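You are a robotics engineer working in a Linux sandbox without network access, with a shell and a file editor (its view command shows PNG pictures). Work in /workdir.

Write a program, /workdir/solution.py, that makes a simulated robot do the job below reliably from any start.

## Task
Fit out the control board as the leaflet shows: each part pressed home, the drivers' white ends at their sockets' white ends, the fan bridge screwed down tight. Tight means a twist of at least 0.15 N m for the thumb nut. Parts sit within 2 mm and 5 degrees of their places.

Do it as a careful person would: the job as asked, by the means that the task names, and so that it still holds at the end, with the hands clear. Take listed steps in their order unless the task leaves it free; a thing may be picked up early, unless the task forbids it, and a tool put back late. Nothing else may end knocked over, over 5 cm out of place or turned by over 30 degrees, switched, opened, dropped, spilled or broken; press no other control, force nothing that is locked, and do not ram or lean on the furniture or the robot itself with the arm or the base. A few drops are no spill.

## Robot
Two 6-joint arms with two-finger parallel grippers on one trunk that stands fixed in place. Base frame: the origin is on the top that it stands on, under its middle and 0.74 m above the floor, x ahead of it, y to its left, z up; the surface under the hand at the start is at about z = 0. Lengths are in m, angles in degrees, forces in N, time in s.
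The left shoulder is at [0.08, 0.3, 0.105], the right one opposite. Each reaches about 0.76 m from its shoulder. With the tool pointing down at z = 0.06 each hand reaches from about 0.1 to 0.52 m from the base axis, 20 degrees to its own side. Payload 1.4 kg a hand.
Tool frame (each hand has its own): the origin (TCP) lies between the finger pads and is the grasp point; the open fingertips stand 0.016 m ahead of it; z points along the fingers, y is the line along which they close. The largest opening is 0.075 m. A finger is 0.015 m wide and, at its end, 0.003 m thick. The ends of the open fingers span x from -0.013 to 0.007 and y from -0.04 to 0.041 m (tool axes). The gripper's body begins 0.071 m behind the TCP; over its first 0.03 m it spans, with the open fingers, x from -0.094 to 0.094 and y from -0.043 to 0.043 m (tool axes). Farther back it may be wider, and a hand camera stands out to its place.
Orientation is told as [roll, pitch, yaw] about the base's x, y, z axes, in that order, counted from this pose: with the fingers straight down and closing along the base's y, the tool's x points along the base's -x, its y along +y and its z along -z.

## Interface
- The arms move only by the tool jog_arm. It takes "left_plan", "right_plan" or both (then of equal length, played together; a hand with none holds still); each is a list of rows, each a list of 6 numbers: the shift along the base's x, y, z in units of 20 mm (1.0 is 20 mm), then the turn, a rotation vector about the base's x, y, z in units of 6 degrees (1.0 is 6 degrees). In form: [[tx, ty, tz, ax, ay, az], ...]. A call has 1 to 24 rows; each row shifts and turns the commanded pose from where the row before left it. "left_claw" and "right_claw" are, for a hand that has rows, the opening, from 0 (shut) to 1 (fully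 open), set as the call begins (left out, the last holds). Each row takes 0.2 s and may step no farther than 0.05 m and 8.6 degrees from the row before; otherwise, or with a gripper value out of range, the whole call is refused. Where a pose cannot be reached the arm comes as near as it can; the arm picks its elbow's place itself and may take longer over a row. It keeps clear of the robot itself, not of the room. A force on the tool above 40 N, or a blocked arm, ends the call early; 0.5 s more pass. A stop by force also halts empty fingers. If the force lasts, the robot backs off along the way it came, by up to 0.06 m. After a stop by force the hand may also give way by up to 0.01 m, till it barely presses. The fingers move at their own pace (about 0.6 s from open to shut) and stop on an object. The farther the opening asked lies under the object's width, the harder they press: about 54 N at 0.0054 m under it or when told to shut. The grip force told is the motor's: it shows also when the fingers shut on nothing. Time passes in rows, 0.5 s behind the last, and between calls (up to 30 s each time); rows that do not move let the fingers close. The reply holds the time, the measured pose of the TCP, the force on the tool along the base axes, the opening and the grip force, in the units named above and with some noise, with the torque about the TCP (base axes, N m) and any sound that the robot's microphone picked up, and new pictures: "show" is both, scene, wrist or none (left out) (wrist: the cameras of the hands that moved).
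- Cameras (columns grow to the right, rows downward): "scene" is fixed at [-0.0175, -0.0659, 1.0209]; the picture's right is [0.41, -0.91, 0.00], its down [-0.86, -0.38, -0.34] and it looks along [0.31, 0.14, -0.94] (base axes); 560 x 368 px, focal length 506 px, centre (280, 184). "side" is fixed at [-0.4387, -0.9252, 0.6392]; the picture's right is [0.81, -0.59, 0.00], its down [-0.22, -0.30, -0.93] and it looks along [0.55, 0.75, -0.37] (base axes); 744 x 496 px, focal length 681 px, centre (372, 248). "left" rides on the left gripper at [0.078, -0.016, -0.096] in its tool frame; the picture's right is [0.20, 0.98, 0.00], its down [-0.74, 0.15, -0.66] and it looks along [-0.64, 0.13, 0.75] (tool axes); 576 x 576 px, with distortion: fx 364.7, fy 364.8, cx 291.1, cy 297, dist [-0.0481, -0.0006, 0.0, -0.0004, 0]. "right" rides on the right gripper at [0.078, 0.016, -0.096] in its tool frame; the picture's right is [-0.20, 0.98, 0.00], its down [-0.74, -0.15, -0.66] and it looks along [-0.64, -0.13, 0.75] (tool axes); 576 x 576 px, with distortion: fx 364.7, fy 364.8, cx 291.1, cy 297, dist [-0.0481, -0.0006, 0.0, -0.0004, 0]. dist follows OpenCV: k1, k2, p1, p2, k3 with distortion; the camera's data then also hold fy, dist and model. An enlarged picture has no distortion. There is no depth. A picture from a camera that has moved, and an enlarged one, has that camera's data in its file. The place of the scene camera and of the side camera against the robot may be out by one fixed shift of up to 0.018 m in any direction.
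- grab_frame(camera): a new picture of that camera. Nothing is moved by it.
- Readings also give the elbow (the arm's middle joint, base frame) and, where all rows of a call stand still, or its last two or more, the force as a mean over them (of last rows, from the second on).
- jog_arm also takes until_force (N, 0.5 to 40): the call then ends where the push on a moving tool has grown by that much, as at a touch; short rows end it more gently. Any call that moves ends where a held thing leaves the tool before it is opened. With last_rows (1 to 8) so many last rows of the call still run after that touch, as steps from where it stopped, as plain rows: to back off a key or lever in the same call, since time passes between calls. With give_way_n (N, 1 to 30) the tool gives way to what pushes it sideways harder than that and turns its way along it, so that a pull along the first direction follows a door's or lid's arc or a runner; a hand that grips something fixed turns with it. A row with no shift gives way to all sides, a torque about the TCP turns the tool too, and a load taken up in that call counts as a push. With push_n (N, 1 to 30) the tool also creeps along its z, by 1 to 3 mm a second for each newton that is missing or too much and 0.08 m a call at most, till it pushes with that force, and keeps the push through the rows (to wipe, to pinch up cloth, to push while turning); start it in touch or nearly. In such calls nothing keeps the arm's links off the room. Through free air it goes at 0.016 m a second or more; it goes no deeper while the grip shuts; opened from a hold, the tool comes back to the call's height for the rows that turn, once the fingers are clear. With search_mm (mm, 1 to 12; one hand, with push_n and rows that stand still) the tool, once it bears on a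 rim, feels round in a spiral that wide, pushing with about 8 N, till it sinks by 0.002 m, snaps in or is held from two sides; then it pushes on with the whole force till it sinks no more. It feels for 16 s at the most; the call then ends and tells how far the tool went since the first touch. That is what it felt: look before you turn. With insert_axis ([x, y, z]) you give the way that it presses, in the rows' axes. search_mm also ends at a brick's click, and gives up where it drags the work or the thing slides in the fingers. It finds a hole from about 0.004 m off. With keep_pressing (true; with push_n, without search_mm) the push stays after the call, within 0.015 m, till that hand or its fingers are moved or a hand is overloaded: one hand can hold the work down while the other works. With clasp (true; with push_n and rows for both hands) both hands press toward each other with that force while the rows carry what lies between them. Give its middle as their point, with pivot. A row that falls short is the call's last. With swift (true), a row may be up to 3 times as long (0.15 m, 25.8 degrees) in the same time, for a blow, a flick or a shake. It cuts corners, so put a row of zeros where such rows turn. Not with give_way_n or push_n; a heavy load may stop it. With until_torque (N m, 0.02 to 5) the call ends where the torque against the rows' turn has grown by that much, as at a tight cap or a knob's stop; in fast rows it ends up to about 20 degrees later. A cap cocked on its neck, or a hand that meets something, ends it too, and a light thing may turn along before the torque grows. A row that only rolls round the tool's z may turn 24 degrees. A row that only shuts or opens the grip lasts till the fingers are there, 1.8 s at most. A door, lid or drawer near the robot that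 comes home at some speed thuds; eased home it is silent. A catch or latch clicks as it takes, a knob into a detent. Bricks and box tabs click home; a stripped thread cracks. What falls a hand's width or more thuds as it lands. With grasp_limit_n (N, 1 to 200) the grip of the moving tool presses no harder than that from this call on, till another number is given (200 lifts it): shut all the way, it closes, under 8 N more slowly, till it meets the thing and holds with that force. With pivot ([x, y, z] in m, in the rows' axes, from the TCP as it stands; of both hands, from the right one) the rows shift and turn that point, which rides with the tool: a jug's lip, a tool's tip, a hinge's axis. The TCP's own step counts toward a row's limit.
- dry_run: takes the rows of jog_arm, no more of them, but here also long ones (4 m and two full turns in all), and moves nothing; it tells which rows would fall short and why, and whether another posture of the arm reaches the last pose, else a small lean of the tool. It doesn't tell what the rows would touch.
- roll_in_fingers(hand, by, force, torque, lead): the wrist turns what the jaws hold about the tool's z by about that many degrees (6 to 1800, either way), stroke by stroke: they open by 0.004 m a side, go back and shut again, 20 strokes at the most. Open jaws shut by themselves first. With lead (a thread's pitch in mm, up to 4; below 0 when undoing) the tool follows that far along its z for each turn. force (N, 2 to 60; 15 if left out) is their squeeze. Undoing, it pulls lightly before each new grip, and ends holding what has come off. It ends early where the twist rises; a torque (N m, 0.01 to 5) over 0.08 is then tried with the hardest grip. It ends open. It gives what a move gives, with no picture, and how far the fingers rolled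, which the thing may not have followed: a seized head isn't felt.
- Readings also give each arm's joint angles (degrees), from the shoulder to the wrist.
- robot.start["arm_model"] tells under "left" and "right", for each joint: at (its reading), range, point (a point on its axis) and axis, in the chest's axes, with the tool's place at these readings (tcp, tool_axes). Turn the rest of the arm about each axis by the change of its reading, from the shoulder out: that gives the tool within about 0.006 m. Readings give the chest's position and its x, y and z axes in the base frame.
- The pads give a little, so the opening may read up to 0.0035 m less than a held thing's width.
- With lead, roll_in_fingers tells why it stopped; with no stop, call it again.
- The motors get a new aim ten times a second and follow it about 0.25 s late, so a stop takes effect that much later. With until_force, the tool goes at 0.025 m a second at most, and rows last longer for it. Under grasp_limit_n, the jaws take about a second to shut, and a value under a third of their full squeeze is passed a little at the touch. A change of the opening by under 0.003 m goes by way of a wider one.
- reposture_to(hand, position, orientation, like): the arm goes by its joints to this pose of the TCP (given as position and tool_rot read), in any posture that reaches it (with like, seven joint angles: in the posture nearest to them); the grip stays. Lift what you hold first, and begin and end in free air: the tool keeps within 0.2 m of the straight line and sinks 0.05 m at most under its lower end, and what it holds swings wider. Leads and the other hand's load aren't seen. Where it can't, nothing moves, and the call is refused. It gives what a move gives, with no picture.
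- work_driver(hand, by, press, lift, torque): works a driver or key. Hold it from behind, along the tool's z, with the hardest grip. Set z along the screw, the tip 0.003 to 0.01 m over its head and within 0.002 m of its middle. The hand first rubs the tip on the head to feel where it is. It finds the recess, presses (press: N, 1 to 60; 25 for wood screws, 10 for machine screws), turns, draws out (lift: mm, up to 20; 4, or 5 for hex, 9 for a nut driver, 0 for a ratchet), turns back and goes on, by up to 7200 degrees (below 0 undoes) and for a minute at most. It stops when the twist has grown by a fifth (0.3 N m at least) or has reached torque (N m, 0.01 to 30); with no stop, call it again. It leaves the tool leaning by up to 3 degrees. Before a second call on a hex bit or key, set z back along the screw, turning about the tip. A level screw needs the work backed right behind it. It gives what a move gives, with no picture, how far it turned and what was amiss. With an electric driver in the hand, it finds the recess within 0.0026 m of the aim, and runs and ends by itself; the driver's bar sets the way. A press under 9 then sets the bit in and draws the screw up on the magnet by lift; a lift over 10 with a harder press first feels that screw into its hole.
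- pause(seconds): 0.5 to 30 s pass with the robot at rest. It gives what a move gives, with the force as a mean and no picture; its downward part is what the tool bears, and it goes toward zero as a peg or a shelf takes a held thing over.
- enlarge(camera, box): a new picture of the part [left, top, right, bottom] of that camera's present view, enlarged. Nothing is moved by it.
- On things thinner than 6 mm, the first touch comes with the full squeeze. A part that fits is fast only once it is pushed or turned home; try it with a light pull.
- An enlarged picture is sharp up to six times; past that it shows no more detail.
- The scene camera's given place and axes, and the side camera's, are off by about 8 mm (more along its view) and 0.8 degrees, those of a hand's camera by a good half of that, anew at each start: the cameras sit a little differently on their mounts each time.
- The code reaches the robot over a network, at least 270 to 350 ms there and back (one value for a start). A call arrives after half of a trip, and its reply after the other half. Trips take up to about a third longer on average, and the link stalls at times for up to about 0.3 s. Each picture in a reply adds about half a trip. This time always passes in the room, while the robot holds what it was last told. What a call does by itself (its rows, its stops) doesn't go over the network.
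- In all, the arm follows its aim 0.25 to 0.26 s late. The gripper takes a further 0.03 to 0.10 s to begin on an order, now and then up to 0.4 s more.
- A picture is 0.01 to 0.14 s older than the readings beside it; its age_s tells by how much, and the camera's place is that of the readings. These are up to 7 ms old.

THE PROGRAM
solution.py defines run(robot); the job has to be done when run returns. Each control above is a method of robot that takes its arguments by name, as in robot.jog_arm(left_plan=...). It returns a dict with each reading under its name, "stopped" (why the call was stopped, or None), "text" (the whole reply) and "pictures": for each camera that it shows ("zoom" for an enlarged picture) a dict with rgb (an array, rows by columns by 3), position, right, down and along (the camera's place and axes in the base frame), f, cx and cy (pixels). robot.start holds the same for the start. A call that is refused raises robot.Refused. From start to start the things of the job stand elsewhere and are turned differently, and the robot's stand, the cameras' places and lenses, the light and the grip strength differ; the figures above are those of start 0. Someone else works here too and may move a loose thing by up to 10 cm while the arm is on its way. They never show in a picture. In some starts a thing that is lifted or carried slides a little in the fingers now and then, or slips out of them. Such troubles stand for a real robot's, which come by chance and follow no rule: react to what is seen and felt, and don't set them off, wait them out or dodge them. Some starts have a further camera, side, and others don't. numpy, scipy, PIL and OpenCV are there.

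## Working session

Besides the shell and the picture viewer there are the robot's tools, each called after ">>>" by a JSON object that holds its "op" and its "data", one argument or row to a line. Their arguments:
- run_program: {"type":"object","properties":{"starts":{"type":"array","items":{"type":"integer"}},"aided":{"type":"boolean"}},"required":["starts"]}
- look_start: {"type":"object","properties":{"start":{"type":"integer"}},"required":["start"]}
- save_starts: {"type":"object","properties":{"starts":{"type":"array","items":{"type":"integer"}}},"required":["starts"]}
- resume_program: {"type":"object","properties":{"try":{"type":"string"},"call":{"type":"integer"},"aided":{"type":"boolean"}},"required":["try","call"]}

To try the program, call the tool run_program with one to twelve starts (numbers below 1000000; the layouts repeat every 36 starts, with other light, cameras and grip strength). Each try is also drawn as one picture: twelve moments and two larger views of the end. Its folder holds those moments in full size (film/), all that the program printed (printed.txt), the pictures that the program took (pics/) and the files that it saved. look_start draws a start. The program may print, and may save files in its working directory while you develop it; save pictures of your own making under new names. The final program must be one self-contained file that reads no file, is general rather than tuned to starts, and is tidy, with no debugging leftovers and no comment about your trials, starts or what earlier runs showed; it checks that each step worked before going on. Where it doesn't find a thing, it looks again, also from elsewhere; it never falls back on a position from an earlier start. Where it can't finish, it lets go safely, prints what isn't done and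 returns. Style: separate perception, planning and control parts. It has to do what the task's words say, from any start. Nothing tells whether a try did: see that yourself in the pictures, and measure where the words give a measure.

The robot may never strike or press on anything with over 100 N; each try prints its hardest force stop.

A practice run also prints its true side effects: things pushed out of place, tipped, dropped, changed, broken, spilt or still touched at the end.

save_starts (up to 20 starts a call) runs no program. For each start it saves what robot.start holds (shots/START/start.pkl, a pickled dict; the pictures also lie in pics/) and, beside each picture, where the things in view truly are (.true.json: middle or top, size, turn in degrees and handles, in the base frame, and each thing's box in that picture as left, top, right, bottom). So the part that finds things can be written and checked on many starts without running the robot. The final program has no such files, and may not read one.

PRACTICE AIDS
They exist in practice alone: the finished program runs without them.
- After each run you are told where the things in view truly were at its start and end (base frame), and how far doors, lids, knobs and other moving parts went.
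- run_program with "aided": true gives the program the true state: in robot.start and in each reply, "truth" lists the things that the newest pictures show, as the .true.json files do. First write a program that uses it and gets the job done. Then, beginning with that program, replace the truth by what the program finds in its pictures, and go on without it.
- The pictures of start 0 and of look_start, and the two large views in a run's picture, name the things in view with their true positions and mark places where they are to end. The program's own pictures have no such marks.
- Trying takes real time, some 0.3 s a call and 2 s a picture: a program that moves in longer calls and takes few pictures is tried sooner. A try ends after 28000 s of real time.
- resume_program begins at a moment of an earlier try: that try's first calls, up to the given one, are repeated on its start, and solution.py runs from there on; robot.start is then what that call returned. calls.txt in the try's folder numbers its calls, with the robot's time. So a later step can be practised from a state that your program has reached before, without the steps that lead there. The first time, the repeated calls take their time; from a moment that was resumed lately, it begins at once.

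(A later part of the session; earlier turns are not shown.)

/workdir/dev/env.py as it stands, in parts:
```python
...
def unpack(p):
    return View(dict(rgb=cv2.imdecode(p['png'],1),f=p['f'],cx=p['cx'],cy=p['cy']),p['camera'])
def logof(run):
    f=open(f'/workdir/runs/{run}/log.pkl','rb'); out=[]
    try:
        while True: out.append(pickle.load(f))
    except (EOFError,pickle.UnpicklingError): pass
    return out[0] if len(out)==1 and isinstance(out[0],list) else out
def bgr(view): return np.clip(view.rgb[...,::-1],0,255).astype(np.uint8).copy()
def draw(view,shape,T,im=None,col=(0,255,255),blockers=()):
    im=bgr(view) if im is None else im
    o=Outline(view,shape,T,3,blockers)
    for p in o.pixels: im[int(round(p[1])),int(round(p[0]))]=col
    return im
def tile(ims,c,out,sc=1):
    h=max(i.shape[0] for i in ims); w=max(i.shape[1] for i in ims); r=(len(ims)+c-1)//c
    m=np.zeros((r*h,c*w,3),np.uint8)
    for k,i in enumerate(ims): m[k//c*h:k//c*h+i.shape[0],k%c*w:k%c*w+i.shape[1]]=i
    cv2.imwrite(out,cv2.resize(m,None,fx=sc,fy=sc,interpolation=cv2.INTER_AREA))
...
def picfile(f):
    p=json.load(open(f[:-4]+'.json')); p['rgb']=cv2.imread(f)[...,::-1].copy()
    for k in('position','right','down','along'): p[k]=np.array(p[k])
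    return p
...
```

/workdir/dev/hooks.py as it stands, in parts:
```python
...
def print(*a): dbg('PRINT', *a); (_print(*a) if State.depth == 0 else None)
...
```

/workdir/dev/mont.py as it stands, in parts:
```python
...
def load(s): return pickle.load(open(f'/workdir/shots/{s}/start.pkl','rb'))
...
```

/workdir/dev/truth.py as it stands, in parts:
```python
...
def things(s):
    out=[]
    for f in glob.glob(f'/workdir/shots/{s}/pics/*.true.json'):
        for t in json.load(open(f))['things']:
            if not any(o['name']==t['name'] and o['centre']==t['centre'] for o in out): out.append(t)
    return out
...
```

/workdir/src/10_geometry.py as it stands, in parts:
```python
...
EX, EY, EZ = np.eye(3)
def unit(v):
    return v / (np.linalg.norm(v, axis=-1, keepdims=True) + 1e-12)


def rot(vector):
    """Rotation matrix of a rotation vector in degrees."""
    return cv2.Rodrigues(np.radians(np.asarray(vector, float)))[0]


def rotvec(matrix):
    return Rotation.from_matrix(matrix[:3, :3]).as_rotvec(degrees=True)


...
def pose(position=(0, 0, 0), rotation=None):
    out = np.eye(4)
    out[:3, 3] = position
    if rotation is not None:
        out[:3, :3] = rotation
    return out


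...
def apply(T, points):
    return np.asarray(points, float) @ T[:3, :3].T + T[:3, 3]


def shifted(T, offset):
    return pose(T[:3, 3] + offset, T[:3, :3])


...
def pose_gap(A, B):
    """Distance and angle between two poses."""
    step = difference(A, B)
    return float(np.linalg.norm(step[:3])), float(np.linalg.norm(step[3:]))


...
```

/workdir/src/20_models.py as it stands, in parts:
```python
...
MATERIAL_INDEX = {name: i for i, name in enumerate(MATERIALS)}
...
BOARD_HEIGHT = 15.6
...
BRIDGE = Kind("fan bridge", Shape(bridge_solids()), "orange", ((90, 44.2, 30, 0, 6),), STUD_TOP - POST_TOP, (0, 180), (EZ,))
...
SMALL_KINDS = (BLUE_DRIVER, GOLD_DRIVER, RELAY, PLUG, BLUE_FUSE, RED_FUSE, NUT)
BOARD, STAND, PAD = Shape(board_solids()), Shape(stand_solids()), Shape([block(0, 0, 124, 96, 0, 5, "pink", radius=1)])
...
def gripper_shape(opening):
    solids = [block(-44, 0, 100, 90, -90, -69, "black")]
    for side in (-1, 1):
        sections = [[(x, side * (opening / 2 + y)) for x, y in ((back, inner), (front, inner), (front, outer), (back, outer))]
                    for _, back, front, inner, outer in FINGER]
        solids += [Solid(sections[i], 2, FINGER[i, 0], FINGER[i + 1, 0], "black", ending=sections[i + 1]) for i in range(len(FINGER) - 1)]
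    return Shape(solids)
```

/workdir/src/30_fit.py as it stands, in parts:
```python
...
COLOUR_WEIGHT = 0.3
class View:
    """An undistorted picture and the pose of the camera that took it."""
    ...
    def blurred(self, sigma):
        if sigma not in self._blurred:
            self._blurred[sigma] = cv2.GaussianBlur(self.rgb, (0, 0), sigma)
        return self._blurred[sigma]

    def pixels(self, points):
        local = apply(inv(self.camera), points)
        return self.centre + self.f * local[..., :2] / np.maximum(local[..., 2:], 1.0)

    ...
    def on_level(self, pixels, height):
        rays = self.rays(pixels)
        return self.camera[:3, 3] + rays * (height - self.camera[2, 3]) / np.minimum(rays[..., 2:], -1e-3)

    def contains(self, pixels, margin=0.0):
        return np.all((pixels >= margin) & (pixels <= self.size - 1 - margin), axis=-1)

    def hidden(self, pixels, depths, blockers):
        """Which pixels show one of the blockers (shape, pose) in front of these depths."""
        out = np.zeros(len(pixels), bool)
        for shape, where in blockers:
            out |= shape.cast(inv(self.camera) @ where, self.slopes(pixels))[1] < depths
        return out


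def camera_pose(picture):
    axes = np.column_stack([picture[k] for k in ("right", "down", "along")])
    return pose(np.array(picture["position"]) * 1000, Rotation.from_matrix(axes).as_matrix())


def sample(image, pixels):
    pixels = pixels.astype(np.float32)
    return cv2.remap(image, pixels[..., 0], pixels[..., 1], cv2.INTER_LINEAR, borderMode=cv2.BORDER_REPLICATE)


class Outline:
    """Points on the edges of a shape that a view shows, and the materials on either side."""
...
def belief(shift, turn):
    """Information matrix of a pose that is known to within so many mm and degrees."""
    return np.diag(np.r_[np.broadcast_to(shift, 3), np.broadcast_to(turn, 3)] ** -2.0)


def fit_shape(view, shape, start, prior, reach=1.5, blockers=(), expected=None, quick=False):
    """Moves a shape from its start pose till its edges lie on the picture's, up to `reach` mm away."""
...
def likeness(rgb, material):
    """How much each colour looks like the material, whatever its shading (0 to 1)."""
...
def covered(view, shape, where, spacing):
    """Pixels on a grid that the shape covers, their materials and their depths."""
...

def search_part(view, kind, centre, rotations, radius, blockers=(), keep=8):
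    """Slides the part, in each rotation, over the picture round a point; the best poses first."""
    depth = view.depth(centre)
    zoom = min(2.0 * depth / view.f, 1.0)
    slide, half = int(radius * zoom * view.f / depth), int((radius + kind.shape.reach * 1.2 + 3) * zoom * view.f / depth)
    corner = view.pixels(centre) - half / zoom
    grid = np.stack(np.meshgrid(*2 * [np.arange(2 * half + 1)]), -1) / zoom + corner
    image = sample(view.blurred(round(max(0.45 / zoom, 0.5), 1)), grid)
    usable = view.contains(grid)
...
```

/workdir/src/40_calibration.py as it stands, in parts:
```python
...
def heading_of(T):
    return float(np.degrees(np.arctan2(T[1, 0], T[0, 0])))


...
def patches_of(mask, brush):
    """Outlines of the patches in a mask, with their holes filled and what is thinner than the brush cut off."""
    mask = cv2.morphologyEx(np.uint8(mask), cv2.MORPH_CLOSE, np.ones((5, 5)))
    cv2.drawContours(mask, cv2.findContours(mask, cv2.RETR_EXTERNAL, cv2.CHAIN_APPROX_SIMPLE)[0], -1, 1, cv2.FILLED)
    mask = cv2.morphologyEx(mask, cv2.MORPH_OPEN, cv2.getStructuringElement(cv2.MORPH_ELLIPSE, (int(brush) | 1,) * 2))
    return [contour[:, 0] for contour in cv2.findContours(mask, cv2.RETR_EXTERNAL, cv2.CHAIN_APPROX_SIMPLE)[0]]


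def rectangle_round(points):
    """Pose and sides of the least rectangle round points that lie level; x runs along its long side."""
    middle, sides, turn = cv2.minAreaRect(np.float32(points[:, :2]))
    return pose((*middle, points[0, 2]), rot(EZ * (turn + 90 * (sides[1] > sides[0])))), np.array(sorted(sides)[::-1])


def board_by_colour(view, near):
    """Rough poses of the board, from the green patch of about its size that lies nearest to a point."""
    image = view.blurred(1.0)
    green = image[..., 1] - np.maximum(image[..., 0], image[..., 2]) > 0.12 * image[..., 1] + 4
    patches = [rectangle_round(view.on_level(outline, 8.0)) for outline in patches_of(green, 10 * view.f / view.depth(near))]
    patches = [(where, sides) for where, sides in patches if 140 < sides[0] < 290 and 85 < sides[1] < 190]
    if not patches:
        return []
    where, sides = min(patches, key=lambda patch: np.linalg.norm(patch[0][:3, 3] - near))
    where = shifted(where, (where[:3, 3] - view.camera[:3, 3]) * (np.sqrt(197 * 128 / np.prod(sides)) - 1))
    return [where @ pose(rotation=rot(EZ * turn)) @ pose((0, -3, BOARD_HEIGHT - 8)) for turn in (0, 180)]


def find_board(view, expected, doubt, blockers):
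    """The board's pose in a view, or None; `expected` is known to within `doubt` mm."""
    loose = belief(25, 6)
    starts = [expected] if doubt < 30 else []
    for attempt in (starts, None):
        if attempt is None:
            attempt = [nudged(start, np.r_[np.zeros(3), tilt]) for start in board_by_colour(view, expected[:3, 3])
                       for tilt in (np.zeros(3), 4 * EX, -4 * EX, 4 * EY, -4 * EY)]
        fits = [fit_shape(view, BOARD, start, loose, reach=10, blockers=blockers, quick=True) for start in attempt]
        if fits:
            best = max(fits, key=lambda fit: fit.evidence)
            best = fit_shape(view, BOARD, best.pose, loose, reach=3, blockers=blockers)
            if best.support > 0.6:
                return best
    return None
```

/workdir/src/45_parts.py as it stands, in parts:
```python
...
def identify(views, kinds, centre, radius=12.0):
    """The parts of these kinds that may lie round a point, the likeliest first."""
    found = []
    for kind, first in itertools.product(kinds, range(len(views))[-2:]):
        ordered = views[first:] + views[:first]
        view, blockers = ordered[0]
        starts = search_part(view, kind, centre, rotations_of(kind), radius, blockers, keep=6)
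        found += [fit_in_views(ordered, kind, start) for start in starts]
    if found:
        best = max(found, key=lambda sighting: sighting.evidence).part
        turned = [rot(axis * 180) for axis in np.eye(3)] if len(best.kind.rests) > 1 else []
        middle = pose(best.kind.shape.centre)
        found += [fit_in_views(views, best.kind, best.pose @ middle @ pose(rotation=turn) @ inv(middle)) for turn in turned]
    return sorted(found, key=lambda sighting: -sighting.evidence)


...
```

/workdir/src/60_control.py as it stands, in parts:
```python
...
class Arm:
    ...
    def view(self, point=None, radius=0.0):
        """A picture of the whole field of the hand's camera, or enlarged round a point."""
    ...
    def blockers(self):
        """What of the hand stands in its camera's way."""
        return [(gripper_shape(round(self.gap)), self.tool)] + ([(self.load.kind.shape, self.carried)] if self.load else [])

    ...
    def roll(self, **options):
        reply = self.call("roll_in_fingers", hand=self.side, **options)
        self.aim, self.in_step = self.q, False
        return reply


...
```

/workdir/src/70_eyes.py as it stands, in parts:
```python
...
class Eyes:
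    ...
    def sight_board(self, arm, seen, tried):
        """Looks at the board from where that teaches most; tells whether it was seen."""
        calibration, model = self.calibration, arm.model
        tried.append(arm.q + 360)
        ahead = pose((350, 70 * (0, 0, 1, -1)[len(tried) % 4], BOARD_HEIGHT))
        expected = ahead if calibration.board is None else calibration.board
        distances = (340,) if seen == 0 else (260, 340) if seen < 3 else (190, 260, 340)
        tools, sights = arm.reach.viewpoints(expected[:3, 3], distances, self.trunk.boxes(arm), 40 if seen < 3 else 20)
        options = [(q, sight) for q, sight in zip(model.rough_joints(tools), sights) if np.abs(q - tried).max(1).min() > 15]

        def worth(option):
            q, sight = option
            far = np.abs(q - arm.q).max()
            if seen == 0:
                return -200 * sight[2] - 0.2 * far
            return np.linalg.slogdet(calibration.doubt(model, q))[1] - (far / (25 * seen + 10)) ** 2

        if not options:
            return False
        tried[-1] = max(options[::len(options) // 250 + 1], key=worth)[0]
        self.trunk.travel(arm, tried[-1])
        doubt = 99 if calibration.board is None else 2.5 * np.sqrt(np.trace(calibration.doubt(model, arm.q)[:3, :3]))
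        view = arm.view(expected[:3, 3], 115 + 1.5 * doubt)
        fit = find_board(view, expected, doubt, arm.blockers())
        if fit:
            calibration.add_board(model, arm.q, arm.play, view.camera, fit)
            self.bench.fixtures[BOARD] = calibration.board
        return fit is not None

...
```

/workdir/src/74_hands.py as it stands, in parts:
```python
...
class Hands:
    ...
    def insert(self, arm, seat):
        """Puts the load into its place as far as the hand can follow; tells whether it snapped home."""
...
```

View /workdir/tmp/a.png

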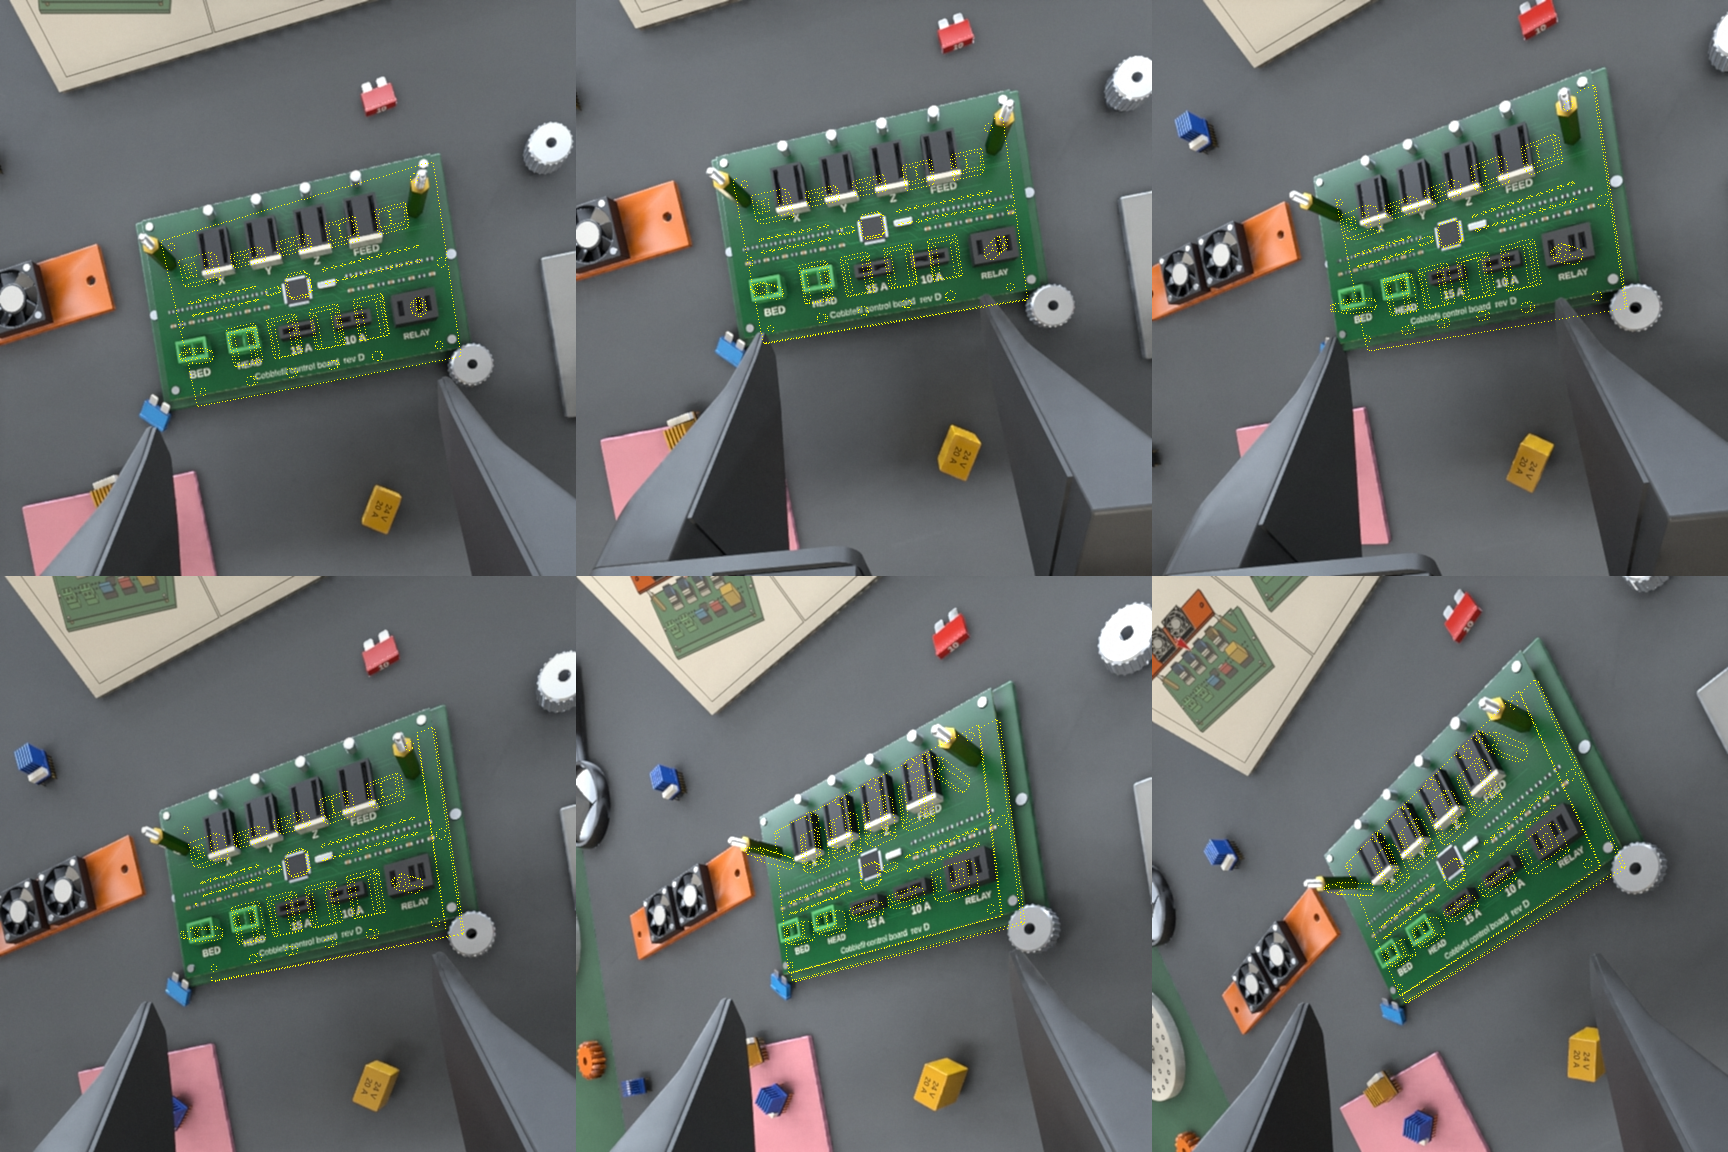

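```bash
cd /workdir && python3 - <<'E'
import re
p='src/30_fit.py'; s=open(p).read()
a=s.index('def search_part(')
s=s[:a]+'''def search_shape(view, shape, colour, centre, rotations, radius, blockers=(), keep=8):
    """Slides a shape, in each rotation, over the picture round a point; the best poses first."""
    depth, grain = view.depth(centre), max(shape.reach / 45, 1.0)
    zoom = min(2.0 / grain * depth / view.f, 1.0)
    slide, half = int(radius * zoom * view.f / depth), int((radius + shape.reach * 1.2 + 3) * zoom * view.f / depth)
    corner = view.pixels(centre) - half / zoom
    grid = np.stack(np.meshgrid(*2 * [np.arange(2 * half + 1)]), -1) / zoom + corner
    image = sample(view.blurred(round(max(0.45 / zoom, 0.5), 1)), grid)
    usable = view.contains(grid)
    usable &= ~view.hidden(grid.reshape(-1, 2), depth + 10, blockers).reshape(usable.shape)
    level = np.linalg.norm(cv2.blur(image, (5, 5)), axis=2) + 60
    dx, dy = (cv2.Sobel(image, cv2.CV_32F, a, 1 - a) / 4 for a in (1, 0))
    angles = np.radians(np.arange(8) * 22.5)
    slopes = np.array([np.linalg.norm(dx * np.cos(a) + dy * np.sin(a), axis=2) / level for a in angles], np.float32)
    slopes = np.maximum(slopes - 0.7 * np.roll(slopes, 4, axis=0), 0) ** 2
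    maps = [cv2.GaussianBlur(cv2.dilate(s / (s + 0.1 ** 2), np.ones((2, 2))), (0, 0), 0.8) - 0.3 for s in slopes]
    alike = likeness(image, colour) if colour else np.full(usable.shape, 0.375)
    maps = np.array(maps + [1.3 * alike - 0.3, 0.3 - 0.8 * alike], np.float32) * usable
    windows = sliding_window_view(maps, (2 * slide + 1, 2 * slide + 1), axis=(1, 2))
    found, pitch = [], 1.5 * grain * view.f / depth
    for rotation in rotations:
        where = pose(centre - rotation @ shape.centre, rotation)
        outline = Outline(view, shape, where, pitch, coarse=True)
        inner, materials, _ = covered(view, shape, where, pitch if colour else 99)
        direction = np.round(np.degrees(np.arctan2(outline.normals[:, 1], outline.normals[:, 0])) / 22.5).astype(int) % 8
        layer = np.r_[direction, np.where(materials == MATERIAL_INDEX.get(colour), 8, 9)]
        weights = np.r_[np.where(outline.materials[0] == outline.materials[1], 0.8, 1.5), np.full(len(inner), 2.25 * COLOUR_WEIGHT)]
        spots = np.round((np.concatenate([outline.pixels, inner]) - corner) * zoom).astype(int) - slide
        spots = np.clip(spots, 0, windows.shape[1] - 1)
        score = np.tensordot(np.float32(weights), windows[layer, spots[:, 1], spots[:, 0]], 1)
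        row, column = np.unravel_index(score.argmax(), score.shape)
        shift = view.camera[:3, :2] @ (np.array([column, row]) - slide) / zoom * depth / view.f
        found.append((float(score.max()), shifted(where, shift)))
    found.sort(key=lambda item: -item[0])
    best = []
    for _, where in found:
        if len(best) < keep and all(pose_gap(where, other)[1] > 25 for other in best):
            best.append(where)
    return best
'''
open(p,'w').write(s)
p='src/45_parts.py'; s=open(p).read()
s=s.replace('search_part(view, kind, ','search_shape(view, kind.shape, kind.colour, ')
open(p,'w').write(s)
p='src/40_calibration.py'; s=open(p).read()
a=s.index('def board_by_colour(')
s=s[:a]+'''def board_by_colour(view, near):
    """Rough poses of the board, from the green patch of about its size that lies nearest to a point."""
    image = view.blurred(1.0)
    green = image[..., 1] - np.maximum(image[..., 0], image[..., 2]) > 0.08 * image[..., 1] + 4
    patches = [rectangle_round(view.on_level(outline, 8.0)) for outline in patches_of(green, 10 * view.f / view.depth(near))]
    patches = [where for where, sides in patches if 130 < sides[0] < 290 and 60 < sides[1] < 190]
    patches.sort(key=lambda where: np.linalg.norm(where[:3, 3] - near))
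    return [where @ pose((0, 0, BOARD_HEIGHT - 8), rot(EZ * turn)) for where in patches[:1] for turn in (0, 180)]


def find_board(view, guesses, doubt, blockers):
    """The board's pose in a view, or None; one of the guesses is right to within `doubt` mm."""
    loose, eye = belief(25, 6), view.camera[:3, 3]

    def searched():
        for guess, scale in itertools.product(guesses, (1, 0.96, 1.04, 0.92, 1.08)):
            rotations = [rot(EZ * turn) @ guess[:3, :3] for turn in range(-9, 10, 3)]
            yield from search_shape(view, BOARD, None, eye + (apply(guess, BOARD.centre) - eye) * scale, rotations, 48, blockers)

    for starts in (guesses * (doubt < 30), searched()):
        fits = [fit_shape(view, BOARD, start, loose, reach=10, blockers=blockers, quick=True) for start in starts]
        if fits:
            best = fit_shape(view, BOARD, max(fits, key=lambda fit: fit.evidence).pose, loose, reach=3, blockers=blockers)
            if best.support > 0.6:
                return best
    return None
'''
open(p,'w').write(s)
p='src/70_eyes.py'; s=open(p).read()
s=s.replace('''fit = find_board(view, expected, doubt, arm.blockers())''','''guesses = board_by_colour(view, ahead[:3, 3]) if calibration.board is None else [expected]
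        fit = find_board(view, guesses, float(doubt), arm.blockers())''')
open(p,'w').write(s)
E
cat > dev/t20.py <<'E'
exec(open('/workdir/dev/env.py').read())
run=sys.argv[1]
fs=sorted(glob.glob(f'runs/{run}/pics/*_zoom.png'))[2:]
exp=pose((347,-15,15.6),rot(EZ*-90))
ims=[]
for f in fs[:int(sys.argv[2])]:
    p=picfile(f); v=View(p,camera_pose(p)); t=time.time()
    a=find_board(v,[exp],99.,[]); t=time.time()-t; b=find_board(v,board_by_colour(v,exp[:3,3]),99.,[])
    print(f[-12:],'%.1f'%t,[x and ('%.2f'%x.support,x.pose[:3,3],rotvec(x.pose)) for x in (a,b)])
E
python3 dev/t20.py 013_start28 40
```

```text
008_zoom.png 0.5 [('0.82', array([355.28,  -8.51,   9.3 ]), array([  2.44,  -1.05, -90.8 ])), ('0.81', array([355.28,  -8.51,   9.23]), array([  2.44,  -1.09, -90.8 ]))]
011_zoom.png 0.7 [('0.80', array([352.7 , -35.34,  31.  ]), array([  0.07,  -2.45, -90.89])), None]
013_zoom.png 0.6 [('0.77', array([345.55, -34.86,  22.79]), array([  0.45,  -1.62, -91.07])), None]
016_zoom.png 0.6 [('0.75', array([342.42, -33.5 ,  20.68]), array([  0.4 ,  -1.42, -91.15])), ('0.75', array([342.42, -33.5 ,  20.67]), array([  0.4 ,  -1.42, -91.15]))]
018_zoom.png 0.5 [('0.73', array([340.62, -31.34,  20.01]), array([  0.55,  -1.9 , -91.04])), ('0.73', array([340.62, -31.34,  20.02]), array([  0.54,  -1.88, -91.04]))]
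021_zoom.png 0.5 [('0.72', array([338.47, -28.3 ,  19.82]), array([  0.48,  -1.87, -91.01])), ('0.72', array([338.48, -28.3 ,  19.8 ]), array([  0.49,  -1.87, -91.02]))]
023_zoom.png 0.5 [('0.73', array([341.29, -30.44,  22.3 ]), array([  0.48,  -2.07, -90.59])), ('0.73', array([341.29, -30.45,  22.3 ]), array([  0.47,  -2.05, -90.59]))]
026_zoom.png 0.5 [('0.75', array([341.91, -28.29,  24.77]), array([  0.38,  -1.86, -90.04])), ('0.75', array([341.91, -28.27,  24.8 ]), array([  0.36,  -1.88, -90.03]))]
029_zoom.png 0.6 [('0.84', array([349.86, -24.7 ,  19.89]), array([  1.44,  -1.27, -90.99])), ('0.84', array([349.85, -24.71,  19.88]), array([  1.44,  -1.27, -90.99]))]
032_zoom.png 0.6 [('0.72', array([356.36, -24.82,  25.41]), array([  0.97,  -2.12, -91.  ])), None]
035_zoom.png 0.7 [('0.80', array([353.06, -10.12,   7.78]), array([  2.64,  -0.89, -90.17])), ('0.80', array([353.06, -10.11,   7.79]), array([  2.63,  -0.89, -90.17]))]
037_zoom.png 0.7 [('0.73', array([359.45, -16.8 ,  29.62]), array([  0.82,  -2.4 , -89.88])), None]
041_zoom.png 0.8 [('0.78', array([342.01, -35.38,  22.77]), array([ -0.01,  -1.73, -91.01])), None]
044_zoom.png 0.7 [('0.78', array([339.54, -25.89,  25.64]), array([  0.33,  -1.66, -89.59])), ('0.78', array([339.54, -25.88,  25.65]), array([  0.33,  -1.66, -89.59]))]
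046_zoom.png 0.7 [('0.78', array([349.42, -23.35,  23.49]), array([  1.78,  -1.06, -90.34])), ('0.78', array([349.42, -23.35,  23.49]), array([  1.77,  -1.06, -90.34]))]
052_zoom.png 0.5 [('0.80', array([354.94, -18.45,  11.78]), array([ -0.74,   0.12, -93.46])), ('0.80', array([354.94, -18.46,  11.89]), array([ -0.63,   0.26, -93.47]))]
055_zoom.png 0.6 [('0.77', array([348.42,  -3.05,  17.63]), array([  3.52,   3.11, -92.85])), None]
057_zoom.png 0.6 [('0.79', array([341.7 ,  -8.35,   9.55]), array([  3.62,   3.06, -92.31])), None]
060_zoom.png 0.6 [('0.74', array([340.3 ,  -6.48,  11.77]), array([  2.94,   4.18, -92.36])), ('0.74', array([340.3 ,  -6.49,  11.78]), array([  2.93,   4.18, -92.36]))]
062_zoom.png 0.6 [('0.77', array([340.3 , -12.04,   9.47]), array([  3.57,   3.44, -92.79])), ('0.77', array([340.3 , -12.04,   9.5 ]), array([  3.56,   3.46, -92.79]))]
065_zoom.png 0.6 [('0.77', array([340.25, -18.43,   9.56]), array([  3.84,   2.46, -93.12])), ('0.77', array([340.25, -18.43,   9.55]), array([  3.85,   2.44, -93.12]))]
067_zoom.png 0.6 [('0.76', array([340.32, -10.41,  10.16]), array([  3.46,   3.22, -92.96])), ('0.76', array([340.32, -10.42,  10.19]), array([  3.46,   3.26, -92.96]))]
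070_zoom.png 0.6 [('0.74', array([340.26, -14.74,  10.48]), array([  3.4 ,   3.14, -92.96])), ('0.74', array([340.26, -14.74,  10.49]), array([  3.39,   3.14, -92.96]))]
072_zoom.png 0.6 [('0.75', array([341.43, -13.18,  11.49]), array([  2.78,   3.87, -92.9 ])), ('0.75', array([341.44, -13.17,  11.47]), array([  2.8 ,   3.86, -92.9 ]))]
075_zoom.png 0.6 [('0.75', array([339.95,  -7.45,  12.28]), array([  2.59,   3.76, -92.76])), ('0.75', array([339.95,  -7.45,  12.27]), array([  2.58,   3.76, -92.77]))]
077_zoom.png 0.6 [('0.82', array([340.21,  -7.33,  16.06]), array([  1.69,   4.28, -92.39])), ('0.82', array([340.22,  -7.33,  16.05]), array([  1.69,   4.29, -92.39]))]
080_zoom.png 0.6 [('0.79', array([340.5 ,  -5.82,  14.96]), array([  2.25,   3.78, -92.78])), ('0.79', array([340.51,  -5.82,  14.96]), array([  2.25,   3.78, -92.78]))]
082_zoom.png 0.6 [('0.77', array([340.22,  -7.98,  10.05]), array([  3.52,   3.41, -92.7 ])), ('0.77', array([340.22,  -7.99,  10.06]), array([  3.52,   3.42, -92.7 ]))]
084_zoom.png 0.6 [('0.77', array([339.58, -14.83,   8.78]), array([  3.79,   2.43, -93.  ])), ('0.77', array([339.58, -14.82,   8.78]), array([  3.78,   2.42, -93.  ]))]
087_zoom.png 0.6 [('0.77', array([341.49,  -8.4 ,  10.42]), array([  3.45,   3.4 , -92.77])), ('0.77', array([341.49,  -8.4 ,  10.42]), array([  3.45,   3.4 , -92.77]))]
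089_zoom.png 0.6 [('0.75', array([341.14,  -5.18,  11.78]), array([  3.21,   3.39, -92.73])), ('0.75', array([341.13,  -5.18,  11.78]), array([  3.21,   3.39, -92.73]))]
092_zoom.png 0.6 [('0.75', array([340.36,  -9.78,   9.56]), array([  3.75,   2.52, -93.11])), ('0.75', array([340.36,  -9.78,   9.56]), array([  3.74,   2.52, -93.11]))]
094_zoom.png 0.6 [('0.78', array([346.79,  -7.15,  21.03]), array([  0.48,   3.  , -92.96])), ('0.78', array([346.79,  -7.14,  21.03]), array([  0.48,   3.  , -92.96]))]
```

```bash
cd /workdir && cat > dev/fits.py <<'E'
# fits.py run n1 n2 ... : overlay of logged fits
exec(open('/workdir/dev/env.py').read())
K={k.name:k.shape for k in [*SMALL_KINDS,BRIDGE]}|{'board':BOARD,'pad':PAD,'stand':STAND}
def shp(n): return K[n] if n in K else gripper_shape(n)
ims=[]; run=None; L=None; raw=False
for a in sys.argv[1:]:
    if a=='raw': raw=True; continue
    if 'start' in a: run=a; L={k['n']:k for t,k in logof(run) if t=='fit'}; continue
    k=L[int(a)]; v=unpack(k['view']); bl=[(shp(n),w) for n,w in k['blockers']]
    im=draw(v,shp(k['shape']),k['pose'],blockers=bl) if k['caller']!='chart' else bgr(v)
    cv2.putText(im,'%s #%s %s'%(run,a,k['caller']),(4,16),0,.55,(255,255,255)); ims.append(im)
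    if raw: ims.append(bgr(v))
c=3 if len(ims)<=6 and not raw else 4
tile(ims,min(c,len(ims)),'tmp/a.png',1 if len(ims)<=3 else 0.8 if len(ims)<=6 else 0.62)
E
python3 dev/fits.py raw 013_start27 8 14 29 013_start3 5 6 013_start21 5
```

```text
(no output)
```

View /workdir/tmp/a.png

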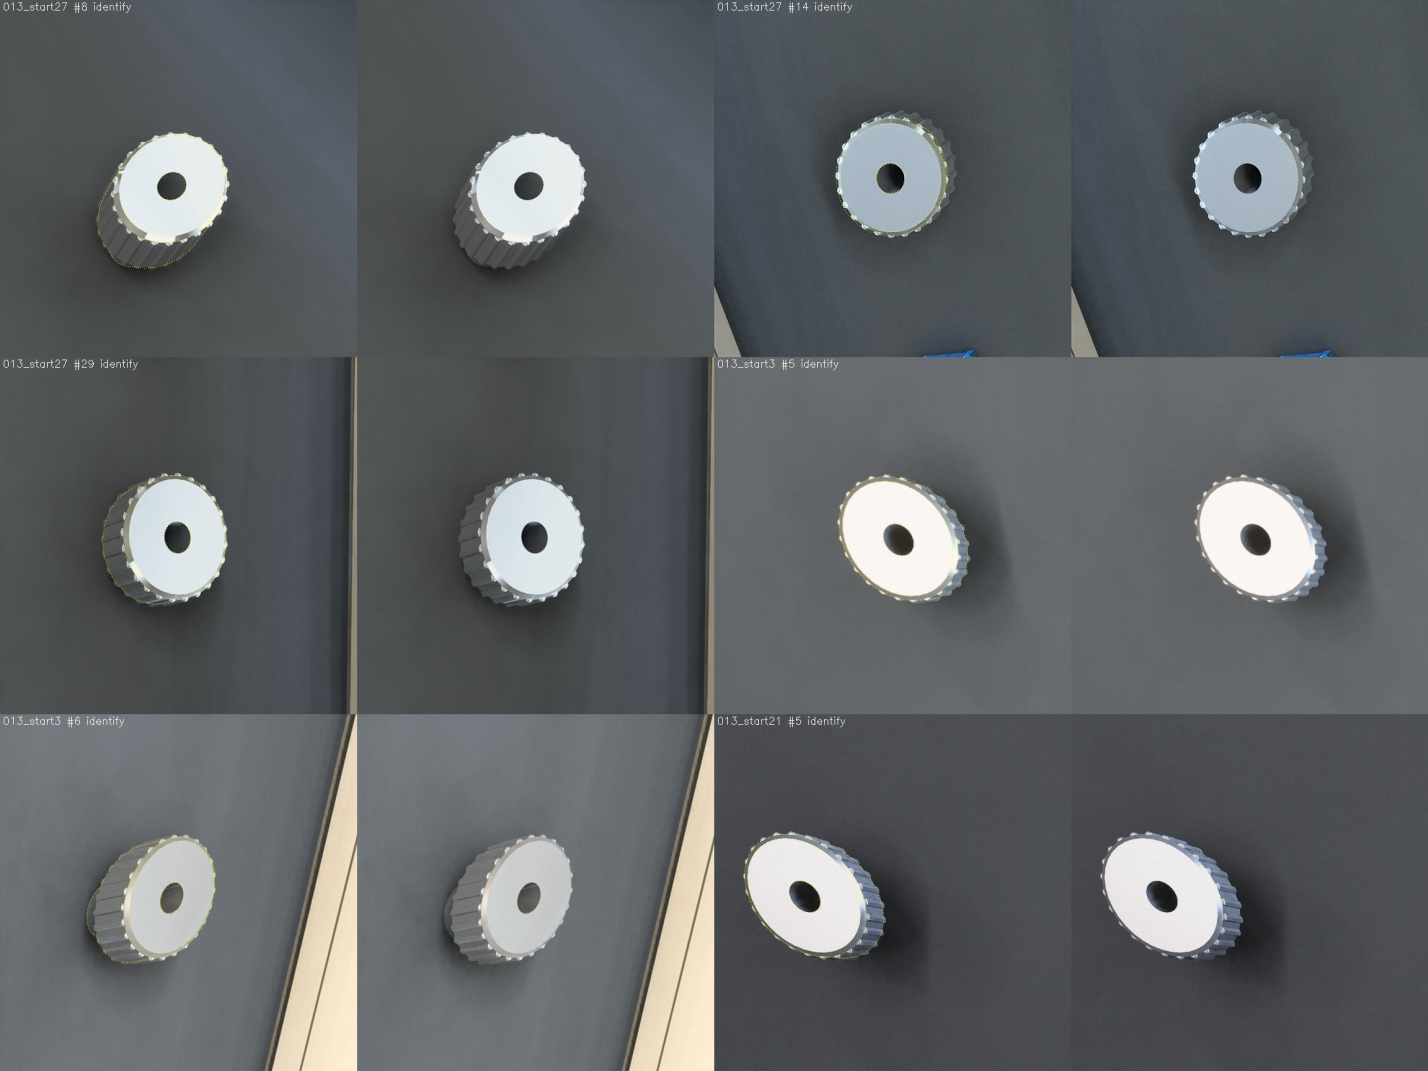

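```bash
cd /workdir && python3 - <<'E'
import sys; sys.path.insert(0,'dev')
from truth import things
for s in (3,21,27):
    for t in things(s):
        if t['name'] in('thumb nut','fan bridge'): print(s,t)
E
cat > dev/t21.py <<'E'
exec(open('/workdir/dev/env.py').read())
import truth
for run in ('013_start3','013_start21','013_start27'):
    T=[t for t in truth.things(int(run.split('start')[1])) if t['name']=='thumb nut']
    for tag,k in logof(run):
        if tag=='fit' and k['shape']=='thumb nut':
            v=unpack(k['view']); top=apply(k['pose'],(0,0,22)); px=v.pixels(top)
            p=v.on_level(px,22.0); c=min(T,key=lambda t:np.linalg.norm(np.array(t['centre'][:2])*1000-p[:2]))
            print(run,k['n'],'top',top,'on22',p,'true',np.array(c['centre'])*1000,'ray',unit(p-v.camera[:3,3]),'scale',v.depth(p)/v.depth(top))
E
python3 dev/t21.py
```

```text
3 {'name': 'fan bridge', 'centre': [0.413, 0.196, 0.008], 'size': [0.172, 0.044, 0.015], 'yaw': -97.0, 'tilt': 0, 'foot_top_z': [0.0, 0.015], 'box': [183, 330, 281, 374]}
3 {'name': 'thumb nut', 'centre': [0.453, -0.057, 0.011], 'size': [0.023, 0.023, 0.022], 'yaw': -98.0, 'tilt': 0, 'foot_top_z': [0.0, 0.022], 'box': [369, 286, 384, 302]}
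3 {'name': 'thumb nut', 'centre': [0.171, -0.075, 0.011], 'size': [0.023, 0.023, 0.022], 'yaw': 57.0, 'tilt': 0, 'foot_top_z': [0.0, 0.022], 'box': [516, 338, 535, 359]}
21 {'name': 'fan bridge', 'centre': [0.411, 0.188, 0.008], 'size': [0.172, 0.044, 0.015], 'yaw': -87.0, 'tilt': 0, 'foot_top_z': [0.0, 0.015], 'box': [238, 305, 285, 335]}
21 {'name': 'thumb nut', 'centre': [0.116, -0.129, 0.011], 'size': [0.023, 0.023, 0.022], 'yaw': -33.0, 'tilt': 0, 'foot_top_z': [0.0, 0.022], 'box': [419, 279, 429, 289]}
21 {'name': 'thumb nut', 'centre': [0.393, -0.127, 0.011], 'size': [0.023, 0.023, 0.022], 'yaw': 60.0, 'tilt': 0, 'foot_top_z': [0.0, 0.022]}
27 {'name': 'fan bridge', 'centre': [0.445, 0.169, 0.008], 'size': [0.172, 0.044, 0.015], 'yaw': 100.0, 'tilt': 0, 'foot_top_z': [0.0, 0.015], 'box': [90, 359, 188, 439]}
27 {'name': 'thumb nut', 'centre': [0.462, -0.006, 0.011], 'size': [0.023, 0.023, 0.022], 'yaw': 129.0, 'tilt': 0, 'foot_top_z': [0.0, 0.022], 'box': [192, 316, 210, 336]}
27 {'name': 'thumb nut', 'centre': [0.44, -0.195, 0.011], 'size': [0.023, 0.023, 0.022], 'yaw': 140.0, 'tilt': 0, 'foot_top_z': [0.0, 0.022], 'box': [259, 275, 275, 292]}
013_start3 5 top [168.14 -74.09  31.42] on22 [166.   -73.74  22.  ] true [171. -75.  11.] ray [-0.22  0.04 -0.97] scale 1.0341694423279315
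013_start3 6 top [440.39 -52.54  30.12] on22 [446.54 -51.61  22.  ] true [453. -57.  11.] ray [ 0.6   0.09 -0.79] scale 1.0293152220830644
013_start21 5 top [ 112.64 -123.49   31.54] on22 [ 109.05 -124.04   22.  ] true [ 116. -129.   11.] ray [-0.35 -0.05 -0.93] scale 1.0352195450729214
013_start21 6 top [ 379.73 -105.76   30.78] on22 [ 385.06 -105.68   22.  ] true [ 393. -127.   11.] ray [ 0.52  0.01 -0.85] scale 1.0323186506121949
013_start27 8 top [ 437.82 -184.8    31.67] on22 [ 443.75 -182.89   22.  ] true [ 440. -195.   11.] ray [ 0.52  0.17 -0.84] scale 1.0363654458574865
013_start27 14 top [457.45   7.1   29.15] on22 [459.22   7.54  22.  ] true [462.  -6.  11.] ray [ 0.24  0.06 -0.97] scale 1.0259479328795853
013_start27 15 top [459.27 104.74  20.31] on22 [458.85 104.05  22.  ] true [462.  -6.  11.] ray [ 0.22  0.36 -0.9 ] scale 0.9940495890648584
013_start27 21 top [ 439.31 -187.3    30.11] on22 [ 444.65 -183.98   22.  ] true [ 440. -195.   11.] ray [ 0.52  0.32 -0.79] scale 1.0354290202118843
013_start27 24 top [ 436.24 -181.48   32.13] on22 [ 443.33 -183.07   22.  ] true [ 440. -195.   11.] ray [ 0.57 -0.13 -0.81] scale 1.0363868689465747
013_start27 29 top [454.97   6.31  29.4 ] on22 [458.55   7.39  22.  ] true [462.  -6.  11.] ray [ 0.43  0.13 -0.89] scale 1.0297164809941106
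```

```bash
cd /workdir && cat > dev/t22.py <<'E'
exec(open('/workdir/dev/env.py').read())
import truth
for run in sys.argv[1:]:
    s=int(run.split('start')[1])
    T=[t for t in truth.things(s)]
    st=pickle.load(open(f'shots/{s}/start.pkl','rb')); print(run,st['chest position'],st['chest axes'])
    d=[k for tag,k in logof(run) if tag=='state'][0]
    K={k.name:k for k in [*SMALL_KINDS,BRIDGE]}
    print('board',d['fixtures']['board'][:3,3],heading_of(d['fixtures']['board']))
    for a in d['arms']: print(a['errors'][:6],a['errors'][24:])
    for n,w,c,h in d['parts']:
        m=apply(w,K[n].shape.centre); t=min(T,key=lambda t:np.linalg.norm(np.array(t['centre'])*1000-m))
        print('  ',n,m,t['name'],np.array(t['centre'])*1000-m)
    print([(t['name'],t['centre'],t['yaw']) for t in T if 'board' in t['name'] or 'stand' in t['name'] or 'pad' in t['name']])
E
python3 dev/t22.py 013_start21 013_start3 013_start27
```

```text
013_start21 [0.0, -0.0, 0.1051] [[1.0, 0.0, 0.0], [0.0, 1.0, 0.0], [0.0, 0.0, 1.0]]
board [332.12   3.58  15.6 ] -86.50746928714626
[-4.46 -0.55  1.13  7.49 -1.5   0.85] [ 0.32  2.21 -7.85  0.33 -0.39  0.   -1.12 -3.46 -0.86  0.4  -0.24 -0.1 ]
[ 3.14  0.07 -0.26 -0.78 -0.78  2.77] [-0.32 -2.21 -0.22 -0.17 -0.62  0.   -1.45  0.42  4.59 -0.19  0.33 -0.02]
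   plug [ 352.4  -287.44   11.3 ] terminal plug [ -2.4  -19.56  -0.3 ]
   plug [ 248.51 -212.94   11.55] terminal plug [  1.49 -14.06   0.45]
   thumb nut [ 112.49 -123.5    20.58] thumb nut [ 3.51 -5.5  -9.58]
   thumb nut [ 379.87 -105.73   19.81] thumb nut [ 13.13 -21.27  -8.81]
   blue driver [126.87 247.71  11.59] stepper driver [30.13 -6.71  0.41]
   blue driver [129.29 191.69  11.6 ] stepper driver [26.71 -6.69  0.4 ]
   blue driver [118.9    2.55  11.64] stepper driver [15.1  -6.55  0.36]
   blue fuse [179.63  -0.04   2.23] blade fuse [15.37 -9.96 -0.23]
   red fuse [288.47 135.68   9.52] blade fuse [ 23.53 -16.68   0.48]
   relay [ 252.53 -325.58   17.16] plug-in relay [ -4.53 -12.42  -0.16]
   fan bridge [385.11 210.48   8.35] fan bridge [ 25.89 -22.48  -0.35]
   gold driver [256.45 181.62  16.56] stepper driver [ 26.55 -13.62   0.44]
[('parts stand', [0.347, -0.251, 0.008], -94.0), ('antistatic pad', [0.292, 0.2, 0.003], -103.0)]
013_start3 [0.0001, -0.0001, 0.1051] [[1.0, 0.0, 0.0], [0.0, 1.0, 0.0], [0.0, 0.0, 1.0]]
board [341.   -12.22  15.6 ] -89.12849048252048
[-0.68 -0.22 -1.41  3.28  0.98  2.36] [ 0.03  0.87 -1.69  0.15 -0.37  0.    0.48 -1.28  3.53  0.04 -0.19  0.13]
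[ 0.12 -0.02  0.5  -0.06 -1.83 -2.9 ] [-0.03 -0.87 -1.04 -0.06 -0.53  0.    4.51  3.11  9.22  0.18  0.23 -0.22]
   blue fuse [222.94 -26.73   2.47] blade fuse [ 6.06 -1.27 -0.47]
   relay [ 249.23 -226.16   11.36] plug-in relay [ 2.77 -2.84 -0.36]
   plug [ 432.38 -135.88   11.54] terminal plug [ 4.62 -5.12  0.46]
   thumb nut [168.02 -74.05  20.45] thumb nut [ 2.98 -0.95 -9.45]
   thumb nut [440.5  -52.52  19.15] thumb nut [12.5  -4.48 -8.15]
   blue driver [212.39 129.31  11.58] stepper driver [ 9.61 -0.31  0.42]
   blue driver [367.03 238.2    7.67] stepper driver [ 9.97 -3.2   0.33]
   gold driver [310.32 170.37  15.74] stepper driver [ 8.68 -2.37  1.26]
   fan bridge [404.94 201.84   7.34] fan bridge [ 8.06 -5.84  0.66]
   blue driver [250.83 351.31  11.58] stepper driver [13.17 -4.31  0.42]
   red fuse [ 401.97 -226.96    8.07] blade fuse [ 1.03 -7.04 -3.07]
   plug [ 473.17 -257.93   11.5 ] terminal plug [ 3.83 -5.07  0.5 ]
[('parts stand', [0.355, -0.256, 0.008], -74.0), ('antistatic pad', [0.3, 0.23, 0.003], -93.0)]
013_start27 [0.0, 0.0003, 0.105] [[1.0, 0.0, 0.0], [0.0, 1.0, 0.0], [0.0, 0.0, 1.0]]
board [344.09  -5.    15.6 ] -88.17456631083408
[-1.61 -0.02  0.52  2.74  0.51 -1.22] [ 0.15  0.58 -2.85 -0.14 -0.62  0.   -0.96 -0.04  5.05  0.05 -0.01  0.15]
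[ 1.93  0.13 -1.61 -0.54  0.79 -0.11] [-0.15 -0.58  0.18  0.11 -0.52  0.    0.43 -1.22  4.52  0.11 -0.24 -0.44]
   blue driver [208.29  -9.85  11.67] stepper driver [ 1.71 -4.15  0.33]
   relay [223.32  42.81  17.16] plug-in relay [ 3.68 -3.81 -0.16]
   plug [ 179.1  -101.51   11.49] terminal plug [-0.1  -4.49  0.51]
   plug [ 391.03 -278.55   14.67] terminal plug [ -5.03 -10.45  -2.67]
   blue driver [211.93 107.11  11.53] stepper driver [ 6.07 -5.11  0.47]
   blue fuse [467.53  57.88   2.47] blade fuse [  4.47 -13.88  -0.47]
   gold driver [301.07 146.2   11.55] stepper driver [ 6.93 -9.2   0.45]
   red fuse [451.78 -71.61   2.43] blade fuse [  0.22 -14.39  -0.43]
   fan bridge [435.99 182.26   7.71] fan bridge [  9.01 -13.26   0.29]
   blue driver [215.37 125.88  11.57] stepper driver [ 8.63 -6.88  0.43]
   thumb nut [ 436.38 -181.5    21.16] thumb nut [  3.62 -13.5  -10.16]
   thumb nut [455.1    6.41  18.43] thumb nut [  6.9  -12.41  -7.43]
[('parts stand', [0.29, -0.23, 0.008], -90.0), ('antistatic pad', [0.277, 0.214, 0.003], -92.0)]
```

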